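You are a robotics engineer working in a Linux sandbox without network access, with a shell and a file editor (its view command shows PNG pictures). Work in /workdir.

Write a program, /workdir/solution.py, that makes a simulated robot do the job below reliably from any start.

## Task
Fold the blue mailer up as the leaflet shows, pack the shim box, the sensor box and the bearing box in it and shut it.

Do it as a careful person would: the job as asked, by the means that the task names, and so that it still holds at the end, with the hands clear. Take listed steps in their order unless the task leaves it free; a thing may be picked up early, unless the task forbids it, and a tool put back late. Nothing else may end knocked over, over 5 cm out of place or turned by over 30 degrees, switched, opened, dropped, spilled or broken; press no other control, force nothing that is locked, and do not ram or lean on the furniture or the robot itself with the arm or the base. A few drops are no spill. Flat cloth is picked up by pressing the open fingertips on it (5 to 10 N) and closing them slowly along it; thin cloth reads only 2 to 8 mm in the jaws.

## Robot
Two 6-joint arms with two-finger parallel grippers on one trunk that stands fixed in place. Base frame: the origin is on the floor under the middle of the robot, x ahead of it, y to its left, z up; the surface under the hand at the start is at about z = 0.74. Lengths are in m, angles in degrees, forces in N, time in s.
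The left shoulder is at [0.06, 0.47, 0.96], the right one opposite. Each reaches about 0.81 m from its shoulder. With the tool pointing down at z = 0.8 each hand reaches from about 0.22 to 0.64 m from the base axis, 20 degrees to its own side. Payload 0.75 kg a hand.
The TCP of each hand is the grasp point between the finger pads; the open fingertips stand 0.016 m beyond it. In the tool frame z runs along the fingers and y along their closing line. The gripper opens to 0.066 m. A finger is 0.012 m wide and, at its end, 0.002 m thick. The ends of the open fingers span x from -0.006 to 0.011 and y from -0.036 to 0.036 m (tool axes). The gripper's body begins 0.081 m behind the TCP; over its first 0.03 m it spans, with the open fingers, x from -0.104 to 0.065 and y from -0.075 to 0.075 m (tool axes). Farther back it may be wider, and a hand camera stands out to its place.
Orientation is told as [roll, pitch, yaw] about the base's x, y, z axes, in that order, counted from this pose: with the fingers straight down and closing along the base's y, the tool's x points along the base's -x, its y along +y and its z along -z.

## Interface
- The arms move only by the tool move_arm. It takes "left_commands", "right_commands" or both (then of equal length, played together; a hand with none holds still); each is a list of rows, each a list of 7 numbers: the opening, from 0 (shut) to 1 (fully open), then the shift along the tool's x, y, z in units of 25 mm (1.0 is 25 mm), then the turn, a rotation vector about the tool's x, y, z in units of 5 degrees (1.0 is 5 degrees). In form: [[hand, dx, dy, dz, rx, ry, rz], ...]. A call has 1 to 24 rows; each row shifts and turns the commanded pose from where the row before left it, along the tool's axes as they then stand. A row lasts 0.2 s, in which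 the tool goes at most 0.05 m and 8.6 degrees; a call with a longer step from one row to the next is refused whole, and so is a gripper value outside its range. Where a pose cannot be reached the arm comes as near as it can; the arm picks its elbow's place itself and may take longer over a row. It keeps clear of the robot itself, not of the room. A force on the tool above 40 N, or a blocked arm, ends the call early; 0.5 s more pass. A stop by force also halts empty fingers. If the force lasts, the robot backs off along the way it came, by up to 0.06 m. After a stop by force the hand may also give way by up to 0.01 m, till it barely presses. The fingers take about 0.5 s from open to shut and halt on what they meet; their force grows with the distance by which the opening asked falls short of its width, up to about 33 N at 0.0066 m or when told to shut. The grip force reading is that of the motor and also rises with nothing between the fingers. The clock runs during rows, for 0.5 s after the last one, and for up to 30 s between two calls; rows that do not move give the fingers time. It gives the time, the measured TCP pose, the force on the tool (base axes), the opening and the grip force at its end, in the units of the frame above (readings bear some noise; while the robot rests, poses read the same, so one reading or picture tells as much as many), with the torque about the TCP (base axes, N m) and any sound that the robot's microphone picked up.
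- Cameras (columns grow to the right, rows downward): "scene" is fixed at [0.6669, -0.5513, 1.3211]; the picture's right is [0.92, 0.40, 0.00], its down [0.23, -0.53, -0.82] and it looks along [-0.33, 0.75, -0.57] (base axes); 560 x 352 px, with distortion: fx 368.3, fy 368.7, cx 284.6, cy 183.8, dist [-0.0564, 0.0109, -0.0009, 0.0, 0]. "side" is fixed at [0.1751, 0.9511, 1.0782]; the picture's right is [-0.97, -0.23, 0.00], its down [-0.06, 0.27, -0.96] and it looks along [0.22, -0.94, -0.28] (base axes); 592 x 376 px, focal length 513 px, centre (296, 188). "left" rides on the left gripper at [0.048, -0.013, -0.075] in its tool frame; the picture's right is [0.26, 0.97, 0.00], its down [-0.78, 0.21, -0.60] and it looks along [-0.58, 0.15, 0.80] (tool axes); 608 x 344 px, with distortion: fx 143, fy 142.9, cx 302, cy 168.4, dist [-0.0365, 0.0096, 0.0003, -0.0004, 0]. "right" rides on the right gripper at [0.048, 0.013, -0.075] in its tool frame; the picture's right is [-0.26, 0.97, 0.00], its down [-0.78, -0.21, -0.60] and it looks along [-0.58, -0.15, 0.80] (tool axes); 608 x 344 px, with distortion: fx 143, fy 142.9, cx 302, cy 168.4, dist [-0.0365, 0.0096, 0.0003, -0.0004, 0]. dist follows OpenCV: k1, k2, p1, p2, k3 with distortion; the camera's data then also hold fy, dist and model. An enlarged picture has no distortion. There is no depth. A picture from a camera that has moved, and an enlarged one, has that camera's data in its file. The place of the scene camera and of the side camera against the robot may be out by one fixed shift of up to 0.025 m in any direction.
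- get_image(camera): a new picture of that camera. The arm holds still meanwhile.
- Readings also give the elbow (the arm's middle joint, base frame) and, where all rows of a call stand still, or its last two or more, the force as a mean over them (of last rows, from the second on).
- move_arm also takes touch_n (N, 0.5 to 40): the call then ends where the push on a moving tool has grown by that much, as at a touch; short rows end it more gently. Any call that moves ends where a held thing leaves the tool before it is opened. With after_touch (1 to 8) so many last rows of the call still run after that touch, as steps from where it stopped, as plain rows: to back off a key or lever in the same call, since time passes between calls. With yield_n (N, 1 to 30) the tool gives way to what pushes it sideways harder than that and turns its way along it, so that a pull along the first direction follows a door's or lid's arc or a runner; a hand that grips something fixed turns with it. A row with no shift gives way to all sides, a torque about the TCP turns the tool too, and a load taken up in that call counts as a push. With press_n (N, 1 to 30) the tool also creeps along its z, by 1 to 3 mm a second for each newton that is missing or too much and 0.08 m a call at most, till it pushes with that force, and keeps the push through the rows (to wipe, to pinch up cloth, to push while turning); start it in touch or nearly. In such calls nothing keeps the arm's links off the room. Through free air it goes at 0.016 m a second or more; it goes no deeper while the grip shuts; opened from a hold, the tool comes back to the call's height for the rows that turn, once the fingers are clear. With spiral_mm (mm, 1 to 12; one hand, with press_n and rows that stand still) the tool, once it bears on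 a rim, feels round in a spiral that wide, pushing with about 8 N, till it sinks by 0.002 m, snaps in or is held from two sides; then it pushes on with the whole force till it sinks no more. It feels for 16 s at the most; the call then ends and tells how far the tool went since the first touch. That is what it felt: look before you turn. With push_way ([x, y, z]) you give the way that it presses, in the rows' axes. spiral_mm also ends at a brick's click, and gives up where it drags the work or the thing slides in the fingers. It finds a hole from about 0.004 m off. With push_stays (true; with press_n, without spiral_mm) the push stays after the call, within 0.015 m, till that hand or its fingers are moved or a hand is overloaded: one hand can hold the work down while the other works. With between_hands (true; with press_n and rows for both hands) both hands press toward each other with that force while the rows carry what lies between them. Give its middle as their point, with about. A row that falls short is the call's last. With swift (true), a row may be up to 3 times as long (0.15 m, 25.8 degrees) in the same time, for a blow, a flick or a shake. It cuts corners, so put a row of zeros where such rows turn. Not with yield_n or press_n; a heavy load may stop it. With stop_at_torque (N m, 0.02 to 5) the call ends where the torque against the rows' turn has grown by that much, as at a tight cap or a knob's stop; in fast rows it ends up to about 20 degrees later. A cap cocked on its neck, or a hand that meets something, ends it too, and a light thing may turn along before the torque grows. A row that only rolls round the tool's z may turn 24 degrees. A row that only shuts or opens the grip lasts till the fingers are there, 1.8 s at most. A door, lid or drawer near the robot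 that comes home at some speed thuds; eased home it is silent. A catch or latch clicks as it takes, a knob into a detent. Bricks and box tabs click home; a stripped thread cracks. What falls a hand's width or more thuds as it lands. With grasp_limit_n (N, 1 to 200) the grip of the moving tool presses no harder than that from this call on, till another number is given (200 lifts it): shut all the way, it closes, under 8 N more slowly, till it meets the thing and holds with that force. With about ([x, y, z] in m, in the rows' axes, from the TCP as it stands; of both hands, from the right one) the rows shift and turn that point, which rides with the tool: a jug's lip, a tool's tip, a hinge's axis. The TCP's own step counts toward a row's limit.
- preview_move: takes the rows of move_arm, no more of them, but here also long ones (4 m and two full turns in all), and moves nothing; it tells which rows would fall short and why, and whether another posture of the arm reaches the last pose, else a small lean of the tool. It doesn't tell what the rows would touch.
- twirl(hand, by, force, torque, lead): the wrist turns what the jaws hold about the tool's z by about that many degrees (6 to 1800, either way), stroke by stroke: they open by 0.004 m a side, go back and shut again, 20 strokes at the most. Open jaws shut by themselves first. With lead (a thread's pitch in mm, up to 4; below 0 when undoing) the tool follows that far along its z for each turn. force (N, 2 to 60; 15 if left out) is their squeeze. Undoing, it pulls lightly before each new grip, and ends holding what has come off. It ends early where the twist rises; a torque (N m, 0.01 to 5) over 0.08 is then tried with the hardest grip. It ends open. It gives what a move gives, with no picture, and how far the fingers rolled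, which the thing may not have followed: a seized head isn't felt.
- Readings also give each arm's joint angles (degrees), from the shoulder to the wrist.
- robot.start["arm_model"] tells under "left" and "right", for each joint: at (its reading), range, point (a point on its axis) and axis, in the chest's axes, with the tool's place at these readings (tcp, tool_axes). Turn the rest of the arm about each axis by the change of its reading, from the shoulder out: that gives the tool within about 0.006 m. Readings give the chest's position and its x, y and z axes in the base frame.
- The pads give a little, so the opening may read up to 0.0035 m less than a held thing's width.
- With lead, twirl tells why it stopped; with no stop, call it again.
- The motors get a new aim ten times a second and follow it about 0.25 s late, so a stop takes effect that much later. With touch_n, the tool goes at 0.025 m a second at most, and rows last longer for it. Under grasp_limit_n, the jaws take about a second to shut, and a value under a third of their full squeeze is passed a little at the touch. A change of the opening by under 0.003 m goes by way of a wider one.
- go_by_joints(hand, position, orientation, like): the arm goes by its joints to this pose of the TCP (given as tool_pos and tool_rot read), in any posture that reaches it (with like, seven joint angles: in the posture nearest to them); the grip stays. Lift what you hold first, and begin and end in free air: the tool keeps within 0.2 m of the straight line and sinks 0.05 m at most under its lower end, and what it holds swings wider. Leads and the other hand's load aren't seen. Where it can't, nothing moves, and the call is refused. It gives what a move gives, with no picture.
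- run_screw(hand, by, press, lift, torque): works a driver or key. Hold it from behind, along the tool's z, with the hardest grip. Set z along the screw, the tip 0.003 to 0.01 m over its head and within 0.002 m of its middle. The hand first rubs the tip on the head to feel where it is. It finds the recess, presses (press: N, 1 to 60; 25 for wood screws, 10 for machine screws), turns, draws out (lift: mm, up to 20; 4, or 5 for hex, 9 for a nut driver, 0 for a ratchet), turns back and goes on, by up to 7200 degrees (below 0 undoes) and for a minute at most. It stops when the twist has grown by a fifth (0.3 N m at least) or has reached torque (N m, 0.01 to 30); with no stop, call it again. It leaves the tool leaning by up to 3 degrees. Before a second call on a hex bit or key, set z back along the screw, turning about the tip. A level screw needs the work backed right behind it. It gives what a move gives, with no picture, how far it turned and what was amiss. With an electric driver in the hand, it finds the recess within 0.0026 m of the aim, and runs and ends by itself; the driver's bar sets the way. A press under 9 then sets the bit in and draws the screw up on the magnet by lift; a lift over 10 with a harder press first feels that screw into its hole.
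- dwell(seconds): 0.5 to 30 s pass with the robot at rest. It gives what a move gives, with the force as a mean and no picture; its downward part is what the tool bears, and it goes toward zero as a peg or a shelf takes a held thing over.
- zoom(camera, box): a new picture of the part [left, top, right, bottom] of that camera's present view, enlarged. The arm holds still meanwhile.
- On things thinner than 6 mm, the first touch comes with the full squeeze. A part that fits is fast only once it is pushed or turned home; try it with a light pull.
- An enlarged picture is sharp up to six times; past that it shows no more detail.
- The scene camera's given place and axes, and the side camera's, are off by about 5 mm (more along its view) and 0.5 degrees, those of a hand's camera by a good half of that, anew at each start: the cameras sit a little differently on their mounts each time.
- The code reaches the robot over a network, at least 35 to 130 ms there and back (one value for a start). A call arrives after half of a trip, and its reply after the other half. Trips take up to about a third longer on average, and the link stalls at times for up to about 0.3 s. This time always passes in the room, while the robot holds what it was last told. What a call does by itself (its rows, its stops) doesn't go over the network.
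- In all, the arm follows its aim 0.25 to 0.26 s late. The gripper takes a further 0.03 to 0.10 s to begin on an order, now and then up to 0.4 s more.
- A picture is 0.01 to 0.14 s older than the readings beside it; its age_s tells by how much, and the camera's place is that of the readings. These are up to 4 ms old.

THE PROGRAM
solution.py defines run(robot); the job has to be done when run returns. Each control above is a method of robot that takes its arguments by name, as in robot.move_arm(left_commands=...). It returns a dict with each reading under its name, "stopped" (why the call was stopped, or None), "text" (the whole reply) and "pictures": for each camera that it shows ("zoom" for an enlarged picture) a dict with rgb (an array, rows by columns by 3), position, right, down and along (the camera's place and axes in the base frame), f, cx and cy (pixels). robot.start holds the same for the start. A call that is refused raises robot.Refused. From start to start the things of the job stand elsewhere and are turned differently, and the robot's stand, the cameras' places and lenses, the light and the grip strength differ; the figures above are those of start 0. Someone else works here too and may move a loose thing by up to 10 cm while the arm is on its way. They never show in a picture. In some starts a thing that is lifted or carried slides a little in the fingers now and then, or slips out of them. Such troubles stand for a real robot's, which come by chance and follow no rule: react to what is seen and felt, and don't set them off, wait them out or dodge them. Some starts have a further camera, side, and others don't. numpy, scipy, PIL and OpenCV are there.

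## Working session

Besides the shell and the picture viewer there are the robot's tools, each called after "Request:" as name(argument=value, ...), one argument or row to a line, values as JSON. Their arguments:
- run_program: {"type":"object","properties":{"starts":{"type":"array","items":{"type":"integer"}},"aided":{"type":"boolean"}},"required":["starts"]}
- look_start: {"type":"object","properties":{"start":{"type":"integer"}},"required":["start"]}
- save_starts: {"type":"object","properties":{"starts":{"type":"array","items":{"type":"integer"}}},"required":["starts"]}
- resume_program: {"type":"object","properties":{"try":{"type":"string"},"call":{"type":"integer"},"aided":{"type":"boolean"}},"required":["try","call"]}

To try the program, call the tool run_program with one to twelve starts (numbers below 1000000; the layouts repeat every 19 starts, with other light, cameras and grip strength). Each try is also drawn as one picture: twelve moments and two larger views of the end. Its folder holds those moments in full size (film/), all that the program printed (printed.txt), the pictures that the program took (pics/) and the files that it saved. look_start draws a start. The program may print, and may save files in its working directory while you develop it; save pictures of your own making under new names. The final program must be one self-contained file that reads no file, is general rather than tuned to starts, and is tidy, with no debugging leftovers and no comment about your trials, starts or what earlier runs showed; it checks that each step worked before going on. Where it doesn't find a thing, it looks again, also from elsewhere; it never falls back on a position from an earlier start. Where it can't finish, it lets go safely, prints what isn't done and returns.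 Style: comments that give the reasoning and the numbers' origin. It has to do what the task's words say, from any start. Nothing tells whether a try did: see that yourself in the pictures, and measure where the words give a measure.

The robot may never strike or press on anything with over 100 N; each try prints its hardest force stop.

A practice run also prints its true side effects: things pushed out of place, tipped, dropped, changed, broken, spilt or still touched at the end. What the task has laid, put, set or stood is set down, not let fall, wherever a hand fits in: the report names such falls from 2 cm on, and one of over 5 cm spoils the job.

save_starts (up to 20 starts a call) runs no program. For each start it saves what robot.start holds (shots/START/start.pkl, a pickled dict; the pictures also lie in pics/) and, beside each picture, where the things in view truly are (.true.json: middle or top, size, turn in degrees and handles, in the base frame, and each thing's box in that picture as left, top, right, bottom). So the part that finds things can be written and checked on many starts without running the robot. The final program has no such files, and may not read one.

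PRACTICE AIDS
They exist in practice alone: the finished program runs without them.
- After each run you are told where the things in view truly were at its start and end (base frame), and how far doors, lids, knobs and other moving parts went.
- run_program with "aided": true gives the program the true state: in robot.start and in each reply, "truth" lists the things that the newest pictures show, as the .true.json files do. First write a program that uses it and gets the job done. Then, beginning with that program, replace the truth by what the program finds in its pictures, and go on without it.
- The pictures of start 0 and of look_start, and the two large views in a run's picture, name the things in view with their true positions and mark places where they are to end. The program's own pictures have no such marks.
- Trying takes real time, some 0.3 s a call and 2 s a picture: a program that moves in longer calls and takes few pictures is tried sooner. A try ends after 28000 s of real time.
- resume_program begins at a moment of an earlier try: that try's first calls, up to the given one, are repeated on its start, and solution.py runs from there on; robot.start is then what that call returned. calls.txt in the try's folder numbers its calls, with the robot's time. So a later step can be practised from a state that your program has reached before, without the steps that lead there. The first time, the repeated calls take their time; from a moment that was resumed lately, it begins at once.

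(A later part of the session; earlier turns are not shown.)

```bash
cd /workdir; wc -l src/*.py dev/harness.py dev/full.py; cat build.sh; cat dev/full.py; cat dev/harness.py
```

```text
  155 src/a_geom.py
  112 src/b_camera.py
  147 src/c_blank.py
  189 src/c_shape.py
  256 src/d_rig.py
   53 src/d_see.py
   66 src/e_fold.py
  159 src/f_walls.py
   67 src/g_ears.py
  155 src/h_sides.py
  185 src/i_pack.py
   74 src/j_lid.py
   75 src/k_main.py
  113 dev/harness.py
    4 dev/full.py
 1810 total
#!/bin/bash
# usage: build.sh dev/experiment.py [checkpoint path]
cd /workdir; cat src/*.py dev/harness.py $1 > solution.py
if [ -n "$2" ]; then echo "CK='/workdir/$2'" >> solution.py; python3 -c "import pickle;print('resume at call',pickle.load(open('$2','rb'))['n'])"; else echo "CK=None" >> solution.py; fi
cat src/*.py > dev/lib.py; python3 -m py_compile solution.py
python3 dev/dry.py
def experiment(rig,m=None,boxes=None):
    if m is None: do_job(rig,None)
    else: work_through(rig,revive(m),boxes)
    say('DONE')


# ================= development only =================
import pickle, os, sys, time, copy
np.set_printoptions(precision=1,suppress=True,linewidth=200)
class Spy:
    def __init__(s,robot,n=0):
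        s.robot=robot; s.start=robot.start; s.Refused=robot.Refused; s.n=n; s.log=[]; s.last=robot.start; s.rig=None; s.tag=''; s.things={}; s.see(robot.start)
    def see(s,r):
        for t in r.get('truth',[]): s.things[t['name']]=dict(t,n=s.n)
    def __getattr__(s,name):
        f=getattr(s.robot,name)
        def call(**k):
            r=f(**k); s.n+=1; s.see(r)
            if 'clock' in r: s.last=r
            elif 'truth' in r: s.last=dict(s.last,truth=r['truth'])
            e=dict(n=s.n,name=name,k=k,r=dict(r),tag=s.tag)
            if name=='move_arm' or name=='dwell': e['r'].pop('pictures',None)
            if s.rig: e['arms']={h:dict(a.__dict__) for h,a in s.rig.arms.items()}; e['scene_fix']=s.rig.scene_fix; e['fix']=getattr(s.rig,'fix',np.eye(4))
            s.log.append(e)
            for line in r.get('text','').split('\n'):
                if 'clock' in r and not line.startswith(('left_','right_','chest','clock')) and 'joints allow' not in line and 'stops so far' not in line: say('   [%d] TEXT'%s.n,line[:90])
            return r
        return call
_out=None
def say(*a):
    global _out
    if _out is None: _out=open('out.txt','w')
    print(*a,file=_out,flush=True)
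SHORT={'front wall':'F','back wall':'B','lid':'lid','tuck flap':'tuck'}
for _s in ('left','right'):
    for _k,_v in (('front ear','fe'),('back ear','be'),('outer wall','out'),('wall top','top'),('inner wall','in'),('lid wing','wing')): SHORT[_s+' '+_k]=_s[0].upper()+_v
def truth(rig,only=None):
    tr={t['name']:t for t in rig.robot.last.get('truth',[])}; o=[]
    if 'blue mailer' in tr: m=tr['blue mailer']; o.append('M(%d,%d,%d y%d t%s)'%(*(1000*np.array(m['centre'])-[0,0,741]),wrap(m['yaw']+90),m['tilt']))
    for k,v in SHORT.items():
        t=tr.get('blue mailer '+k)
        if t and (only is None and abs(t['now'])>1.6 or only and v in only.split()): o.append('%s=%d'%(v,round(t['now'])))
    return ' '.join(o)
def checkpoint(name,rig,**state):
    d={k:v for k,v in rig.__dict__.items() if k!='robot'}
    pickle.dump(dict(n=rig.robot.n,arms={h:a.__dict__ for h,a in rig.arms.items()},rig={k:v for k,v in d.items() if k!='arms'},state=state,start0=rig.robot.start0,things=rig.robot.things,last={k:v for k,v in rig.robot.last.items() if k!='pictures'}),open('ck_%s.pkl'%name,'wb'))
def begin(robot,ck=None):
    spy=Spy(robot)
    if ck is None:
        rig=Rig(spy); spy.start0={k:v for k,v in robot.start['pictures'].items()}; state={}
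    else:
        c=min((pickle.load(open(k,'rb')) for k in ck.split(',')),key=lambda c:sum(np.linalg.norm(c['arms'][h]['read'][:3,3]-1000*np.array(robot.start[h+'_tool_pos'])) for h in SIDE)); rig=Rig.__new__(Rig); rig.__dict__.update(c['rig']); rig.robot=spy; rig.arms={}
        for h,d in c['arms'].items(): a=Arm.__new__(Arm); a.part=tip(); a.__dict__.update(d); rig.arms[h]=a
        spy.n=c['n']; spy.start0=c['start0']; state=c['state']; spy.things=c.get('things',{})
    spy.rig=rig
    return rig,state
def run(robot):
    rig,state=begin(robot,CK)
    try: experiment(rig,**state)
    except Exception:
        import traceback; say(traceback.format_exc()[-700:])
    say('END t%.0f'%rig.robot.last['clock'],truth(rig,'F B lid tuck Lwing Rwing')); boxes_now(rig)
    pickle.dump(rig.robot.log,open('log.pkl','wb'))
PIV={'back wall':(56.5,0),'front wall':(-56.5,0),'lid':(129.5,0),'tuck flap':(239.3,0)}
for _h,_s in SIDE.items():
    for _k,_v in (('front ear',(-93.8,90)),('back ear',(93.8,90)),('outer wall',(0,93.2)),('wall top',(0,166.2)),('inner wall',(0,173.1)),('lid wing',(182.9,82.2))): PIV[_h+' '+_k]=(_v[0],_v[1]*_s)
_LAST=dict(T=np.eye(4),angles={})
def true_mailer(reply,angles=None):
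    tr={t['name']:t for t in reply.get('truth',[])}; m=tr.get('blue mailer'); M=Mailer(np.eye(4))
    M.angles.update(angles or _LAST['angles'])
    seen={k:tr['blue mailer '+k] for k in PIV if 'blue mailer '+k in tr}
    for k,t in seen.items(): M.angles[k]=t['now']
    def known(k): return k=='floor' or k in seen and known(PANELS[k][0])
    ks=[k for k in seen if known(PANELS[k][0])]
    A=np.array([vec(0,0,1)]*bool(m)+[at(M.frame(PANELS[k][0]),(*PIV[k],1.5)) for k in ks]); Bp=1000*np.array(([m['centre']] if m else [])+[seen[k]['pivot'] for k in ks])
    M.seen=list(seen); M.known=bool(m) or len(ks)>1
    if not M.known: M.T=_LAST['T']; return M
    f=lambda x:np.r_[(at(on_table(*x),A)-Bp)[:,:2].ravel(),wrap(x[2]-m['yaw']-90) if m else 0]
    M.T=on_table(*least_squares(f,[*Bp[0,:2],m['yaw']+90 if m else 0]).x); _LAST.update(T=M.T,angles=dict(M.angles)); return M
def true_place(rig): return true_mailer(rig.robot.last).T
def aided(rig): return 'truth' in rig.robot.last
TR=dict(m=None,hands='lr',only=None)
DRY=False
def trace(rig,tag):
    s=tag+' #%d t%.0f'%(rig.robot.n,rig.robot.last['clock']); I=inv(rig.fix@true_place(rig)) if aided(rig) else inv(TR['m'].T)
    for h in SIDE:
        if h[0] in TR['hands']:
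            a=rig[h]; p=a.part; s+=' %s%s e%s'%(h[0],np.round(at(I@a.T,p)).astype(int),np.round(at(I@a.aim,p)-at(I@a.T,p)).astype(int))
    say('  '+' '.join(s.split()).replace('[ ','['),truth(rig,TR['only']))
def revive(d):
    m=Mailer(np.eye(4)); m.__dict__.update(d); TR['m']=m; return m
def begun(rig,m,boxes):
    TR['m']=m; rig.fix=m.T@inv(true_place(rig)) if aided(rig) else np.eye(4)
def stage(rig,m,boxes,what,attempt):
    say('STAGE %s (%d) #%d t%.0f at(%.0f,%.0f,%.0f)'%(what,attempt,rig.robot.n,rig.robot.last['clock'],*m.T[:2,3],heading(m.T)))
    if rig.robot.last['clock']>TR.get('until',1500) or attempt>2: raise SystemError('enough')
    checkpoint(str(rig.robot.n),rig,m=m.__dict__,boxes=boxes)
    N='L' if 'left' in what else 'R'
    TR['only']='F B lid' if 'wall r' in what or 'upright' in what or 'packed' in what else 'F B %sfe %sbe'%(N,N) if 'ears' in what else 'F B %sout %stop %sin'%(N,N,N) if 'latched' in what else 'F B lid tuck Lwing Rwing'
def mishap(rig,trouble):
    import traceback
    say('MISHAP #%d'%rig.robot.n,trouble,'in',' '.join('%s:%d'%(f.name,f.lineno) for f in traceback.extract_tb(trouble.__traceback__)[2:] if f.name not in('move','row','<listcomp>','<dictcomp>'))); trace(rig,'at')
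def note(rig,m,new,stray,met):
    L=rig.robot.log; k=0
    while k<len(L) and L[-1-k]['name']=='get_image' and 'prior' not in L[-1-k]: L[-1-k].update(prior=(m.T.copy(),dict(m.angles),set(m.latched)),tag='survey',fit=(new.T,dict(new.angles))); k+=1
    s='  seen #%d stray %.2f met %d moved %s'%(rig.robot.n,stray,met,np.round(apart(m.T,new.T)[[0,1,5]]).astype(int))
    if aided(rig):
        t=true_mailer(dict(truth=[x for e in L[-max(k,1):] for x in e['r'].get('truth',[])]),new.angles)
        s+=' err %s '%(apart(rig.fix@t.T,new.T)[[0,1,5]] if t.known else '?')+' '.join('%s%.0f:%+.0f'%(SHORT[k],a,new.angles[k]-a) for k,a in t.angles.items() if abs(new.angles[k]-a)>4)
    else: s+=' '+' '.join('%s=%.0f'%(SHORT[k],a) for k,a in new.angles.items() if abs(a-m.angles[k])>4)
    say(s)
def note_box(rig,name,box,match):
    t=rig.robot.things.get(name); s='  box #%d %s %.2f (%.0f,%.0f,%.0f)'%(rig.robot.n,name[:4],match,*box[:2,3],heading(box))
    if t: s+=' err (%.0f %.0f %.0f)'%(*(box[:2,3]-at(rig.fix,1000*np.array(t['centre']))[:2]),(heading(box)-t['yaw']+90)%180-90)
    say(s)
def boxes_now(rig):
    I=inv(true_place(rig)); say('  boxes',[(t['name'][:4],np.round(at(I,1000*np.array(t['centre']))).astype(int).tolist(),round(wrap(t['yaw']+heading(I))),t['tilt']) for k,t in rig.robot.things.items() if k in BOXES])
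```

```bash
cd /workdir; cat src/a_geom.py src/b_camera.py src/c_blank.py
```

```text
import re

import cv2
import numpy as np
from scipy.ndimage import map_coordinates
from scipy.optimize import least_squares

# All lengths are in mm and all angles in degrees; the robot's metres are converted on the way in.
SIDE = {"left": 1, "right": -1}
OTHER = {"left": "right", "right": "left"}
TABLE = 740.0
X, Y, Z = np.eye(3)


class GiveUp(Exception):
    """A step did not work and cannot be put right."""


# ---------------------------------------------------------------- geometry

def vec(*values):
    return np.array(values, float)


def unit(v):
    return np.asarray(v, float) / np.linalg.norm(v)


def sind(a):
    return np.sin(np.radians(a))


def cosd(a):
    return np.cos(np.radians(a))


def wrap(a):
    return (a + 180) % 360 - 180


def rot(w):
    """Rotation matrix of a rotation vector."""
    return cv2.Rodrigues(np.radians(np.asarray(w, float)))[0]


def rotvec(R):
    return np.degrees(cv2.Rodrigues(np.ascontiguousarray(R[:3, :3]))[0].ravel())


def pose(R=np.eye(3), p=(0, 0, 0)):
    T = np.eye(4)
    T[:3, :3], T[:3, 3] = R, p
    return T


def inv(T):
    return pose(T[:3, :3].T, -T[:3, :3].T @ T[:3, 3])


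def at(T, points):
    return np.asarray(points, float) @ T[:3, :3].T + T[:3, 3]


def nudge(x):
    """Small pose from a shift and a rotation vector."""
    return pose(rot(x[3:6]), x[:3])


def apart(A, B):
    """Shift and rotation vector that lead from pose A to pose B, in A's axes."""
    D = inv(A) @ B
    return np.r_[D[:3, 3], rotvec(D)]


def turn_about(point, w):
    R = rot(w)
    return pose(R, point - R @ point)


def blend(A, B, t):
    return pose(A[:3, :3] @ rot(t * apart(A, B)[3:]), A[:3, 3] + t * (B[:3, 3] - A[:3, 3]))


def on_table(x, y, yaw):
    return pose(rot(yaw * Z), (x, y, TABLE))


def heading(T):
    return np.degrees(np.arctan2(T[1, 0], T[0, 0]))


# ---------------------------------------------------------------- arm kinematics

DOWN = np.diag([-1.0, 1, -1])           # the tool's axes at roll = pitch = yaw = 0
# From robot.start["arm_model"] with all joints turned back to zero: the arm then stands
# straight up, with a 59.5 mm crank at the elbow.
CRANK, UPPER, FORE, HAND = 59.5, 300.0, 300.0, 199.7
LIMITS = np.array([[-175, 175], [-104, 70], [2, 178], [-175, 175], [-105, 126], [-175, 175]])


def shoulder(h):
    return vec(60, 470 * SIDE[h], 960)


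def links(h, q):
    """Elbow, wrist and tool pose at the six joint angles q."""
    s = -SIDE[h]
    R = rot(s * q[0] * Z) @ rot(q[1] * Y)
    elbow = shoulder(h) + R @ (CRANK, 0, UPPER)
    R = R @ rot(q[2] * Y)
    wrist = elbow + FORE * R[:, 2]
    R = R @ rot(s * q[3] * Z) @ rot(q[4] * Y) @ rot(s * q[5] * Z)
    return elbow, wrist, pose(R, wrist + HAND * R[:, 2])


def forward(h, q):
    return links(h, q)[2]


def inverse(h, T):
    """Joint angles for a tool pose, elbow up and wrist bent down; at full stretch if it is too far."""
    s, R = -SIDE[h], T[:3, :3]
    w = T[:3, 3] - HAND * R[:, 2] - shoulder(h)
    upper, crank = np.hypot(CRANK, UPPER), np.arctan2(CRANK, UPPER)
    bend = np.arccos(np.clip((w @ w - upper ** 2 - FORE ** 2) / (2 * upper * FORE), -1, 1))
    rise = np.arctan2(FORE * np.sin(bend), upper + FORE * np.cos(bend))
    q1, q2, q3 = np.degrees([np.arctan2(w[1], w[0]),
                             np.arctan2(np.hypot(w[0], w[1]), w[2]) - rise - crank, bend + crank])
    M = (rot(q1 * Z) @ rot((q2 + q3) * Y)).T @ R
    q4, q5, q6 = np.degrees([np.arctan2(M[1, 2], M[0, 2]), np.arccos(np.clip(M[2, 2], -1, 1)),
                             np.arctan2(M[2, 1], -M[2, 0])])
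    return vec(s * q1, q2, q3, s * q4, q5, s * q6)


def slack(h, T):
    """Degrees to the nearest joint limit, to a straight elbow or to a straight wrist."""
    q = inverse(h, T)
    return min((q - LIMITS[:, 0]).min(), (LIMITS[:, 1] - q).min(), q[2] - 15, q[4] - 8)


def tilted(toward, tilt, yaw):
    """Tool axes: pointing down with this yaw, then swung by tilt so that the fingers point
    toward that compass direction."""
    return rot(tilt * vec(sind(toward), -cosd(toward), 0)) @ rot(yaw * Z) @ DOWN


def tip(finger=0, gap=0.0):
    """Middle of a fingertip's edge in the tool frame: finger is +1 or -1 along y, 0 for shut jaws."""
    return vec(3.3, finger * gap / 2, 16)


def placed(R, point, part=tip()):
    """The tool pose with axes R that brings this part of the tool to the point."""
    return pose(R, np.asarray(point, float) - R @ part)


# ---------------------------------------------------------------- cameras

def mount(h):
    """The hand camera's nominal pose in the tool frame (mean of the camera data against the tool pose)."""
    along = unit((-0.577, 0.1528 * SIDE[h], 0.8024))
    right = unit(np.cross(along, Z))
    right *= np.sign(right[1])
    return pose(np.array([right, np.cross(along, right), along]).T, (48, -12.7 * SIDE[h], -74.5))


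class View:
    """A picture with its lens and the camera's pose T (x right, y down, z along the view)."""

    def __init__(self, picture):
        self.rgb = np.asarray(picture["rgb"])
        self.f = vec(picture["f"], picture.get("fy", picture["f"]))
        self.centre = vec(picture["cx"], picture["cy"])
        self.dist = np.asarray(picture.get("dist", np.zeros(5)), float)
        axes = np.array([picture["right"], picture["down"], picture["along"]], float).T
        self.T = pose(rot(rotvec(axes)), 1000 * np.asarray(picture["position"], float))
        self.size = vec(*self.rgb.shape[1::-1])

    def project(self, points, T=None):
        d = at(inv(self.T if T is None else T), points)
        x, y = [d[..., k] / np.maximum(d[..., 2], 1) for k in (0, 1)]
        k1, k2, p1, p2, k3 = self.dist
        r = np.minimum(x * x + y * y, 9)
        bent = np.stack([x * k + 2 * p1 * x * y + p2 * (r + 2 * x * x),
                         y * k + p1 * (r + 2 * y * y) + 2 * p2 * x * y], -1)
        return self.centre + self.f * bent

    def within(self, px, margin=3):
        return ((px > margin) & (px < self.size - 1 - margin)).all(-1)

    def sample(self, px):
        """Red, green and blue at these pixels."""
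        return [map_coordinates(self.rgb[..., c], [px[..., 1], px[..., 0]], np.float32, order=1, mode="nearest")
                for c in range(3)]

    def across(self, points, tangents, outward, T=None):
        """Pixels of points on edges, with the edges' outward normals in the picture."""
        px = self.project(points, T)
        d = self.project(points + 0.1 * tangents, T) - px
        n = np.c_[-d[:, 1], d[:, 0]] / (np.linalg.norm(d, axis=1)[:, None] + 1e-12)
        out = self.project(points + 0.1 * outward, T) - px
        return px, n * np.sign((out * n).sum(1))[:, None]

    def from_above(self, grid, image=None):
        """What the picture, or a map made from it, shows at a grid of points; zero where they are out of view."""
        px = self.project(grid).astype(np.float32)
        px[at(inv(self.T), grid)[..., 2] < 20] = -9
        return cv2.remap(self.rgb if image is None else image, px[..., 0], px[..., 1], cv2.INTER_LINEAR).astype(np.float32)


def steepest(level, allowed, steps, reach, least):
    """Offset of the strongest rise along each profile, to a fraction of a pixel, and whether there is one."""
    rise = np.zeros_like(level)
    rise[:, 2:-2] = level[:, 4:] - level[:, :-4]
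    score = np.where(allowed, rise, 0) * np.exp(-0.8 * (steps / reach) ** 2)
    rows = np.arange(len(level))[:, None]
    best = np.clip(score.argmax(1), 4, len(steps) - 5)[:, None]
    near = best + np.arange(-3, 4)
    weight = np.maximum(rise[rows, near] - 0.4 * rise[rows, best], 0)
    return (weight * steps[near]).sum(1) / (weight.sum(1) + 1e-9), score[rows, best][:, 0] > least


def refine(errors, x, spread, scale, rounds=4):
    """Robust Gauss-Newton fit of x (prior: zero, give or take spread); returns x and its information."""
    for _ in range(rounds):
        r = errors(x)
        J = np.array([(errors(x + 1e-3 * e) - r) / 1e-3 for e in np.eye(len(x))]).T
        weight = (1 + (r / scale) ** 2) ** -1.5 / (2 * scale) ** 2
        info = J.T @ (J * weight[:, None]) + np.diag(spread ** -2.0)
        x = x - np.linalg.solve(info, J.T @ (weight * r) + x / spread ** 2)
    return x, info


# Corners of the +y fingertip when shut, triangulated from hand pictures at several openings:
# the two ends of the chisel edge, the outer corner, and points up the outer and the far inner edge.
FINGER = np.array([[8, 0.1, 16], [-1.4, 0, 15.7], [8.1, 2.4, 16], [15.7, 17.1, -20], [-14.1, 3.5, -20]])


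def finger_edges(gap):
    rows = [np.array([FINGER[a] + t * (FINGER[b] - FINGER[a]) + Y * gap / 2, unit(FINGER[b] - FINGER[a]), out])
            * (1, side, 1)
            for side in (1, -1)
            for a, b, count, out in ((0, 1, 4, (0, -1, 1)), (2, 3, 10, (1, 1, 1)), (1, 4, 10, (-1, -1, 1)))
            for t in (np.arange(count) + 0.7) / (count + 0.4)]
    return np.array(rows).transpose(1, 0, 2)


def find_mount(h, views, gap):
    """The camera's true pose in the tool frame, from the outline of the open black fingers."""
    points, tangents, outward = finger_edges(gap)
    x = np.zeros(6)
    for reach in (10, 6, 3, 2):
        found = []
        for view in views:
            px, n = view.across(points, tangents, outward, mount(h) @ nudge(x))
            steps = np.arange(-reach - 3, reach + 3.1, 0.5)
            level = np.max(view.sample(px[:, None] + steps[:, None] * n[:, None]), axis=0)
            allowed = np.zeros(level.shape, bool)
            allowed[:, 6:-6] = (level[:, :-12] < 0.6 * level[:, 12:]) & (level[:, 12:] > 80)
            offset, ok = steepest(level, allowed, steps, 2 * reach, 15)
            found.append((points[ok], (px + offset[:, None] * n)[ok], n[ok]))
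        P, seen, n = map(np.concatenate, zip(*found))
        x, _ = refine(lambda x: ((views[0].project(P, mount(h) @ nudge(x)) - seen) * n).sum(1),
                      x, vec(3, 3, 5, 0.2, 0.2, 0.2), max(0.4, reach / 4))
    return mount(h) @ nudge(x)


# ---------------------------------------------------------------- the flat blank

# The mailer's frame: origin on the table under the middle of its floor, x toward the lid, y to the
# left. Its left half's outline was measured in a rectified, enlarged picture.
CARD = 3.0
HALF_OUTLINE = [
    (-129.5, 10.5), (-129.5, 90), (-127, 90), (-125.5, 117), (-111.5, 142.5), (-64.5, 142.5), (-60, 138),
    (-58, 138), (-58, 167), (-53.7, 167), (-51, 245), (51, 245), (53.7, 167), (58, 167), (58, 138), (60, 138),
    (64.5, 142.5), (111.5, 142.5), (125.5, 117), (127, 90), (129.5, 90), (129.5, 82.5), (131.5, 82.5),
    (132.7, 90), (137.6, 104), (148.8, 120), (163, 134), (178.5, 146.2), (210.5, 146.2), (232, 82.5),
    (239.3, 82.5), (239.3, 77.7), (283.5, 77.7), (292, 76), (299, 71.3), (303.8, 64), (305.5, 55.7)]
OUTLINE = np.array(HALF_OUTLINE + [(x, -y) for x, y in HALF_OUTLINE[::-1]])


def both_halves(points):
    return points + [(x, -y) for x, y in points[::-1]]


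def make_panels():
    """Each panel's parent, a point on its crease, the axis about which it folds up and its outline."""
    panels = {
        "floor": (None, None, None, both_halves([(-56.5, 93.2), (56.5, 93.2)])),
        "front wall": ("floor", (-56.5, 0), Y, both_halves([(-129.5, 90), (-56.5, 90)])),
        "back wall": ("floor", (56.5, 0), -Y, both_halves([(56.5, 90), (129.5, 90)])),
        "lid": ("back wall", (129.5, 0), -Y, both_halves([(129.5, 82.5), (239.3, 82.5)])),
        "tuck flap": ("lid", (239.3, 0), -Y, both_halves(
            [(239.3, 77.7), (283.5, 77.7), (292, 76), (299, 71.3), (303.8, 64), (305.5, 55.7)]))}
    ear = [(60, 90), (60, 138), (64.5, 142.5), (111.5, 142.5), (125.5, 117), (127, 90)]
    wing = [(131.5, 82.5), (132.7, 90), (137.6, 104), (148.8, 120), (163, 134), (178.5, 146.2), (210.5, 146.2),
            (232, 82.5)]
    for h, s in SIDE.items():
        for name, parent, crease, points in (
                ("front ear", "front wall", 90, [(-x, y) for x, y in ear[::-1]]),
                ("back ear", "back wall", 90, ear),
                ("lid wing", "lid", 82.2, wing),
                ("outer wall", "floor", 93.2, [(-58, 93.2), (-58, 166.2), (58, 166.2), (58, 93.2)]),
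                ("wall top", h + " outer wall", 166.2, [(-53.7, 166.2), (-53.7, 173.1), (53.7, 173.1), (53.7, 166.2)]),
                ("inner wall", h + " wall top", 173.1, [(-53.7, 173.1), (-51, 245), (51, 245), (53.7, 173.1)])):
            panels[h + " " + name] = (parent, (0, s * crease), s * X, [(x, s * y) for x, y in points][::s])
    return panels


PANELS = make_panels()


class Mailer:
    """Where the mailer lies and how far each crease stands folded."""

    def __init__(self, T):
        self.T = T
        self.angles = dict.fromkeys(list(PANELS)[1:], 0.0)
        self.latched = set()            # the sides whose tabs have clicked

    def frame(self, name, bent={}):
        """Takes a point of the flat blank to where this panel has it, with these creases bent anew."""
        parent, crease, axis, _ = PANELS[name]
        if parent is None:
            return self.T
        return self.frame(parent, bent) @ turn_about(vec(*crease, CARD / 2), bent.get(name, self.angles[name]) * axis)

    def frames(self):
        """The frames of all panels, in the order of PANELS."""
        done = {}
        for name, (parent, crease, axis, _) in PANELS.items():
            done[name] = done[parent] @ turn_about(vec(*crease, CARD / 2), self.angles[name] * axis) if parent else self.T
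        return list(done.values())

    def tool(self, h, toward, tilt, yaw, roll=0):
        """Tool axes against the mailer, given for the left hand and mirrored for the right."""
        s = SIDE[h]
        return self.T[:3, :3] @ tilted(s * toward, tilt, s * yaw) @ rot(s * roll * Z)


def outline_samples():
    """Points every 4 mm on the outline's longer edges (not on the tabs), with outward normals."""
    rows = []
    for a, b in zip(OUTLINE, OUTLINE[1:]):
        length, t = np.linalg.norm(b - a), unit(b - a)
        for s in np.arange(3, length - 2.9, 4):
            x, y = a + s * t
            if not (abs(y) > 244 and 17 < abs(x) < 43):
                rows.append([(x, y, 0), (-t[1], t[0], 0)])
    return np.array(rows).transpose(1, 0, 2)


RIM, RIM_OUT = outline_samples()


def blueness(r, b):
    """About +0.3 on the card and -0.3 on the table top, in any of the lights."""
    return (b - r) / (b + r + 20)


def table_grid(step, x=(50, 800), y=(-620, 620), z=TABLE):
    xs, ys = np.meshgrid(np.arange(*x, step), np.arange(*y, step))
    return np.dstack([xs, ys, np.full(xs.shape, z)])


def spot_blank(view, near=None):
    """Rough pose of the flat blank and the share of it that agrees: the outline's best match in the
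    picture seen from above. Blue counts for a pose inside the outline and against it outside, table
    colour the other way round, and whatever hides the table (the dark arms) not at all."""
    step, half = 4, 85
    if near is None:
        grid, yaws = table_grid(step, (-250, 950), (-750, 750)), np.arange(-180, 180, 3.0)
    else:
        grid = table_grid(step, near[0, 3] + vec(-400, 400), near[1, 3] + vec(-400, 400))
        yaws = heading(near) + np.arange(-10, 11, 2.0)
    top = view.from_above(grid)
    blue = blueness(top[..., 0], top[..., 2])
    evidence = np.float32(blue > 0.15) - np.float32(blue < -0.15)
    best = (None, -np.inf)
    for yaw in yaws:
        inside = np.zeros((2 * half + 1,) * 2, np.uint8)
        cv2.fillPoly(inside, [np.int32(np.round(OUTLINE @ rot(yaw * Z)[:2, :2].T / step) + half)], 1)
        template = np.float32(2.0 * inside - cv2.dilate(inside, np.ones((11, 11), np.uint8)))
        _, score, _, (i, j) = cv2.minMaxLoc(cv2.matchTemplate(evidence, template, cv2.TM_CCORR))
        if score / np.abs(template).sum() > best[1]:
            best = (on_table(*grid[j + half, i + half, :2], yaw), score / np.abs(template).sum())
    return best


def fit_blank(view, T, reaches=(16, 12, 8, 5, 3, 3), spread=(20, 3.5)):
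    """The camera's pose in the flat blank's frame, starting from T, with its information matrix."""
    x = np.zeros(6)
    for reach in reaches:
        now = T @ nudge(x)
        # Where the cut edge faces the camera, its foot borders on the table; elsewhere its top does.
        points = RIM + np.outer(((now[:3, 3] - RIM) * RIM_OUT).sum(1) < 0, CARD * Z)
        px, n = view.across(points, np.cross(RIM_OUT, Z), RIM_OUT, now)
        steps = np.arange(-reach - 4, reach + 4.1, 0.5)
        r, _, b = view.sample(px[:, None] + steps[:, None] * n[:, None])
        blue, allowed = blueness(r, b), np.zeros(r.shape, bool)
        allowed[:, 8:-8] = (blue[:, :-16] > 0.1) & (blue[:, 15:-1] < -0.08) & (blue[:, 12:-4] < -0.05) \
            & (r[:, 12:-4] > 60)
        offset, ok = steepest(r, allowed, steps, reach, 15)
        ok &= view.within(px)
        if ok.sum() < 30:
            return None
        P, seen, n = points[ok], (px + offset[:, None] * n)[ok], n[ok]

        def errors(x):
            return ((view.project(P, T @ nudge(x)) - seen) * n).sum(1)
        x, info = refine(errors, x, np.repeat(np.float64(spread), 3), max(0.5, reach / 4))
    return (T @ nudge(x), info) if np.median(np.abs(errors(x))) < 0.4 else None
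```

```bash
cd /workdir; cat src/c_shape.py
```

```text
# ---------------------------------------------------------------- matching shapes to pictures

class Slab:
    """A convex outline (clockwise from above) with a thickness: a panel of the card, or a box."""

    def __init__(self, outline, thickness):
        corners = np.c_[np.array(outline, float), np.zeros(len(outline))]
        sides = [(a, unit(b - a), np.linalg.norm(b - a)) for a, b in zip(corners, np.roll(corners, -1, 0))]
        ring = np.array([a + s * t for a, t, length in sides for s in np.arange(0, length, 25)])
        self.thickness, self.hull = thickness, np.vstack([ring, ring + thickness * Z])
        self.rim, self.along = np.array([(a + s * t, t) for a, t, length in sides
                                         for s in np.arange(3, length - 2.9, 4)]).transpose(1, 0, 2)
        self.out = np.cross(Z, self.along)


SLABS = {name: Slab(panel[3], CARD) for name, panel in PANELS.items()}


def silhouette(view, slabs, frames, shrink=1, T=None):
    """The pixels that the slabs cover, in a picture shrunk that many times."""
    points = np.vstack([at(frame, slab.hull) for slab, frame in zip(slabs, frames)])
    d = at(inv(view.T if T is None else T), points)
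    ahead = np.hypot(d[:, 0], d[:, 1]) < 3 * d[:, 2]
    px = np.int32(16 * ((view.project(points, T) + 0.5) / shrink - 0.5))
    mask, first = np.zeros(np.int32(view.size[::-1] // shrink), np.uint8), 0
    for slab in slabs:
        part = slice(first, first + len(slab.hull))
        first = part.stop
        if ahead[part].sum() > 2:
            cv2.fillConvexPoly(mask, cv2.convexHull(px[part][ahead[part]]), 1, shift=4)
    return mask


def climb(score, x, steps, halvings):
    """Pattern search for the highest score: step along each axis while that helps, then halve the steps."""
    best = score(x)
    for scale in 0.5 ** np.arange(halvings + 1):
        for _ in range(4):
            before = best
            for step in np.diag(steps * scale)[np.flatnonzero(steps)]:
                for way in (step, -step):
                    moved = False
                    while (new := score(x + way)) > best:
                        x, best, moved = x + way, new, True
                    if moved:
                        break
            if best == before:
                break
    return x, best


def card_evidence(view, shrink):
    """+1 where the picture shows the card's blue, -1 where it shows something bright that is not, and 0
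    where it is dark: the arms are, and they may hide the card."""
    rgb = np.float32(cv2.resize(view.rgb, tuple(np.int32(view.size // shrink).tolist()), interpolation=cv2.INTER_AREA))
    blue = blueness(rgb[..., 0], rgb[..., 2])
    return np.float32(blue > 0.12) - np.float32((blue < -0.1) & (rgb[..., 0] > 75))


def outline_edges(view, frames, T, reach):
    """Where the model's silhouette has an edge of the card near it: for each such point its panel, its place
    on the flat blank, the edge's pixel and its outward normal."""
    covered = silhouette(view, SLABS.values(), frames, T=T)
    rows = []
    for k, (slab, frame) in enumerate(zip(SLABS.values(), frames)):
        eye = at(inv(frame), T[:3, 3])
        # Where a cut edge faces the camera, its far border is the outline; elsewhere its near one is.
        top = (((eye - slab.rim) * slab.out).sum(1) < 0) == (eye[2] > CARD / 2)
        flat = slab.rim + np.outer(top, CARD * Z)
        rows.append((np.full(len(flat), k), flat, at(frame, flat), slab.along @ frame[:3, :3].T, slab.out @ frame[:3, :3].T))
    panel, flat, points, tangents, outward = map(np.concatenate, zip(*rows))
    px, n = view.across(points, tangents, outward, T)
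    ok = view.within(px, 6) & (at(inv(T), points)[:, 2] > 25) & ~((abs(flat[:, 1]) > 244) & (abs(abs(flat[:, 0]) - 30) < 13))
    for beyond in (2, 4):
        i, j = np.int32(np.round(np.where(ok[:, None], px + beyond * n, 0))).T
        ok &= covered[j, i] == 0
    panel, flat, px, n = panel[ok], flat[ok], px[ok], n[ok]
    steps = np.arange(-reach - 5, reach + 5.1, 0.5)
    r, _, b = view.sample(px[:, None] + steps[:, None] * n[:, None])
    blue, allowed = blueness(r, b), np.zeros(r.shape, bool)
    allowed[:, 10:-8] = (np.maximum(blue[:, :-18], blue[:, 5:-13]) > 0.1) & (blue[:, 17:-1] < 0.02) & (r[:, 14:-4] > 70)
    offset, ok = steepest(r, allowed, steps, reach, 15)
    return panel[ok], flat[ok], (px + offset[:, None] * n)[ok], n[ok]


def fit_mailer(views, mailer, spread, unsure=()):
    """Bring the mailer's pose and creases into line with the pictures: first by the overlap of its silhouette
    with the blue, then by the edges. spread tells how far off x, y, the heading and each crease may be.
    Returns the new mailer, the share of its silhouette that lies on something else than card, and the
    number of edge points that it meets within a pixel."""
    known = vec(*mailer.angles.values())

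    def shaped(x):
        new = Mailer(on_table(*(mailer.T[:2, 3] + x[:2]), heading(mailer.T) + x[2]))
        new.angles = dict(zip(mailer.angles, known + x[3:len(spread)]))
        return new
    evidence = [card_evidence(view, 2) for view in views]

    def overlap(x):
        frames = shaped(x).frames()
        return sum(cv2.sumElems(e * silhouette(view, SLABS.values(), frames, 2))[0] for view, e in zip(views, evidence)) \
            - 15 * np.abs(x / spread).sum()
    x = np.zeros(len(spread))
    for _ in range(1 + bool(unsure)):
        x, _ = climb(overlap, x, np.minimum(spread, 12) * (spread > 2.5), 2)
        # A crease that may not have done what it was meant to is tried all the way round.
        for k in (list(mailer.angles).index(name) for name in unsure):
            axis = np.eye(len(x))[3 + k]
            x = max([x] + [x + (a - known[k] - x[3 + k]) * axis for a in range(-20, 121, 10)], key=overlap)
    # Each camera may be 0.7 mm and 0.2 degrees from where the arm's readings put it.
    x, spread_all = np.r_[x, np.zeros(6 * len(views))], np.r_[spread, np.tile(np.repeat([0.7, 0.2], 3), len(views))]

    def cameras(x):
        return [view.T @ nudge(off) for view, off in zip(views, x[len(spread):].reshape(-1, 6))]
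    for reach in (8, 5, 3, 2):
        frames = shaped(x).frames()
        edges = [outline_edges(view, frames, T, reach) for view, T in zip(views, cameras(x))]

        def errors(x):
            frames = np.array(shaped(x).frames())
            return np.concatenate([
                ((view.project((frames[k, :3, :3] @ flat[..., None])[..., 0] + frames[k, :3, 3], T) - seen) * n).sum(1)
                for view, T, (k, flat, seen, n) in zip(views, cameras(x), edges)])
        x, _ = refine(errors, x, spread_all, max(0.6, reach / 3), 2)
    frames = shaped(x).frames()
    seen = np.concatenate([e[silhouette(view, SLABS.values(), frames, 2, T) > 0] for view, e, T in zip(views, evidence, cameras(x))])
    return shaped(x), (seen < 0).sum() / max((seen != 0).sum(), 1), (np.abs(errors(x)) < 1).sum()


# Length, width and height of each box, and how its chroma differs from the table's (medians of scene
# and hand pictures; the table's own chroma varies by 0.03 within a picture).
BOXES = {"shim box": ((90, 52, 16), (0, -0.55)),
         "sensor box": ((100, 46, 17), (-0.16, 0.28)),
         "bearing box": ((75, 50, 16), (-0.48, 0.02))}


def box_slab(name, margin=0):
    length, width, height = BOXES[name][0]
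    return Slab(both_halves([(-length / 2 - margin, width / 2 + margin), (length / 2 + margin, width / 2 + margin)]), height)


def tones(rgb):
    """Red and blue against green, and green itself, as logarithms: so brightness and colour cast only add."""
    r, g, b = np.moveaxis(np.log(np.float32(rgb) + 6), -1, 0)
    return np.stack([r - g, b - g, g], -1)


def box_evidence(view, name):
    """+1 where the picture shows this box's colour, -1 where it shows the table or the card, else 0."""
    top = view.from_above(table_grid(10, (200, 620), (-540, 540))).reshape(-1, 3)
    top = top[(blueness(top[:, 0], top[:, 2]) < -0.12) & (top[:, 0] > 70)]
    if len(top) < 30:
        return np.zeros(view.rgb.shape[:2], np.float32)
    off, colour = tones(cv2.blur(view.rgb, (2, 2))) - np.median(tones(top), 0), vec(*BOXES[name][1])
    share = off[..., :2] @ colour / (colour @ colour)
    aside = np.linalg.norm(off[..., :2] - share[..., None] * colour, axis=-1)
    # White has the chroma of the grey robot, so it must also be about as bright as the table.
    box = (share > 0.55) & (share < 2) & (aside < 0.14) & (off[..., 2] > (-0.3 if name == "sensor box" else -0.9))
    ground = (np.linalg.norm(off[..., :2], axis=-1) < 0.4 * np.linalg.norm(colour)) | (off[..., 1] > 0.55)
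    return np.float32(box) - np.float32(ground & (off[..., 2] > -1))


def spot_box(views, name, z=0, near=None):
    """Pose of a box that lies z over the table, with its x along its length, and how well it matches (a
    box in full view has 0.5 or more): first a search of the pictures as seen from above, then its silhouette."""
    (length, width, height), step = BOXES[name][0], 5
    span = ((105, 715), (-655, 655)) if near is None else near[:2, 3:] + vec(-110, 110)
    grid = table_grid(step, *span, TABLE + z + height)
    evidence = [box_evidence(view, name) for view in views]
    tops = np.array([view.from_above(grid, e) for view, e in zip(views, evidence)])
    top, found = tops.sum(0) / np.maximum(np.abs(tops).sum(0), 1), []
    for yaw in range(0, 180, 12):
        x, y = np.moveaxis(np.abs(step * (np.dstack(np.meshgrid(range(27), range(27))) - 13) @ rot(yaw * Z)[:2, :2]), -1, 0)
        beyond = np.maximum(x - length / 2, y - width / 2)
        inside, ring = np.float32(beyond < 0), np.float32((beyond > 9) & (beyond < 22))
        # The box's colour inside counts only with bare ground round it: the leaflet is white too.
        score = np.maximum(cv2.matchTemplate(top, inside / inside.sum(), cv2.TM_CCORR), 0) \
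            * cv2.matchTemplate(top, -ring / ring.sum(), cv2.TM_CCORR)
        _, best, _, (i, j) = cv2.minMaxLoc(score)
        found.append((best, *grid[j + 13, i + 13, :2], yaw))
    match, *x = max(found)
    slabs = [box_slab(name)]
    evidence = [e + 0.3 * (e == 0) for e in evidence]       # its label and shaded sides belong to it too

    def overlap(x):
        return sum(cv2.sumElems(e * silhouette(view, slabs, [pose(p=z * Z) @ on_table(*x)]))[0] for view, e in zip(views, evidence))
    return on_table(*climb(overlap, vec(*x), vec(4, 4, 4), 3)[0]), match
```

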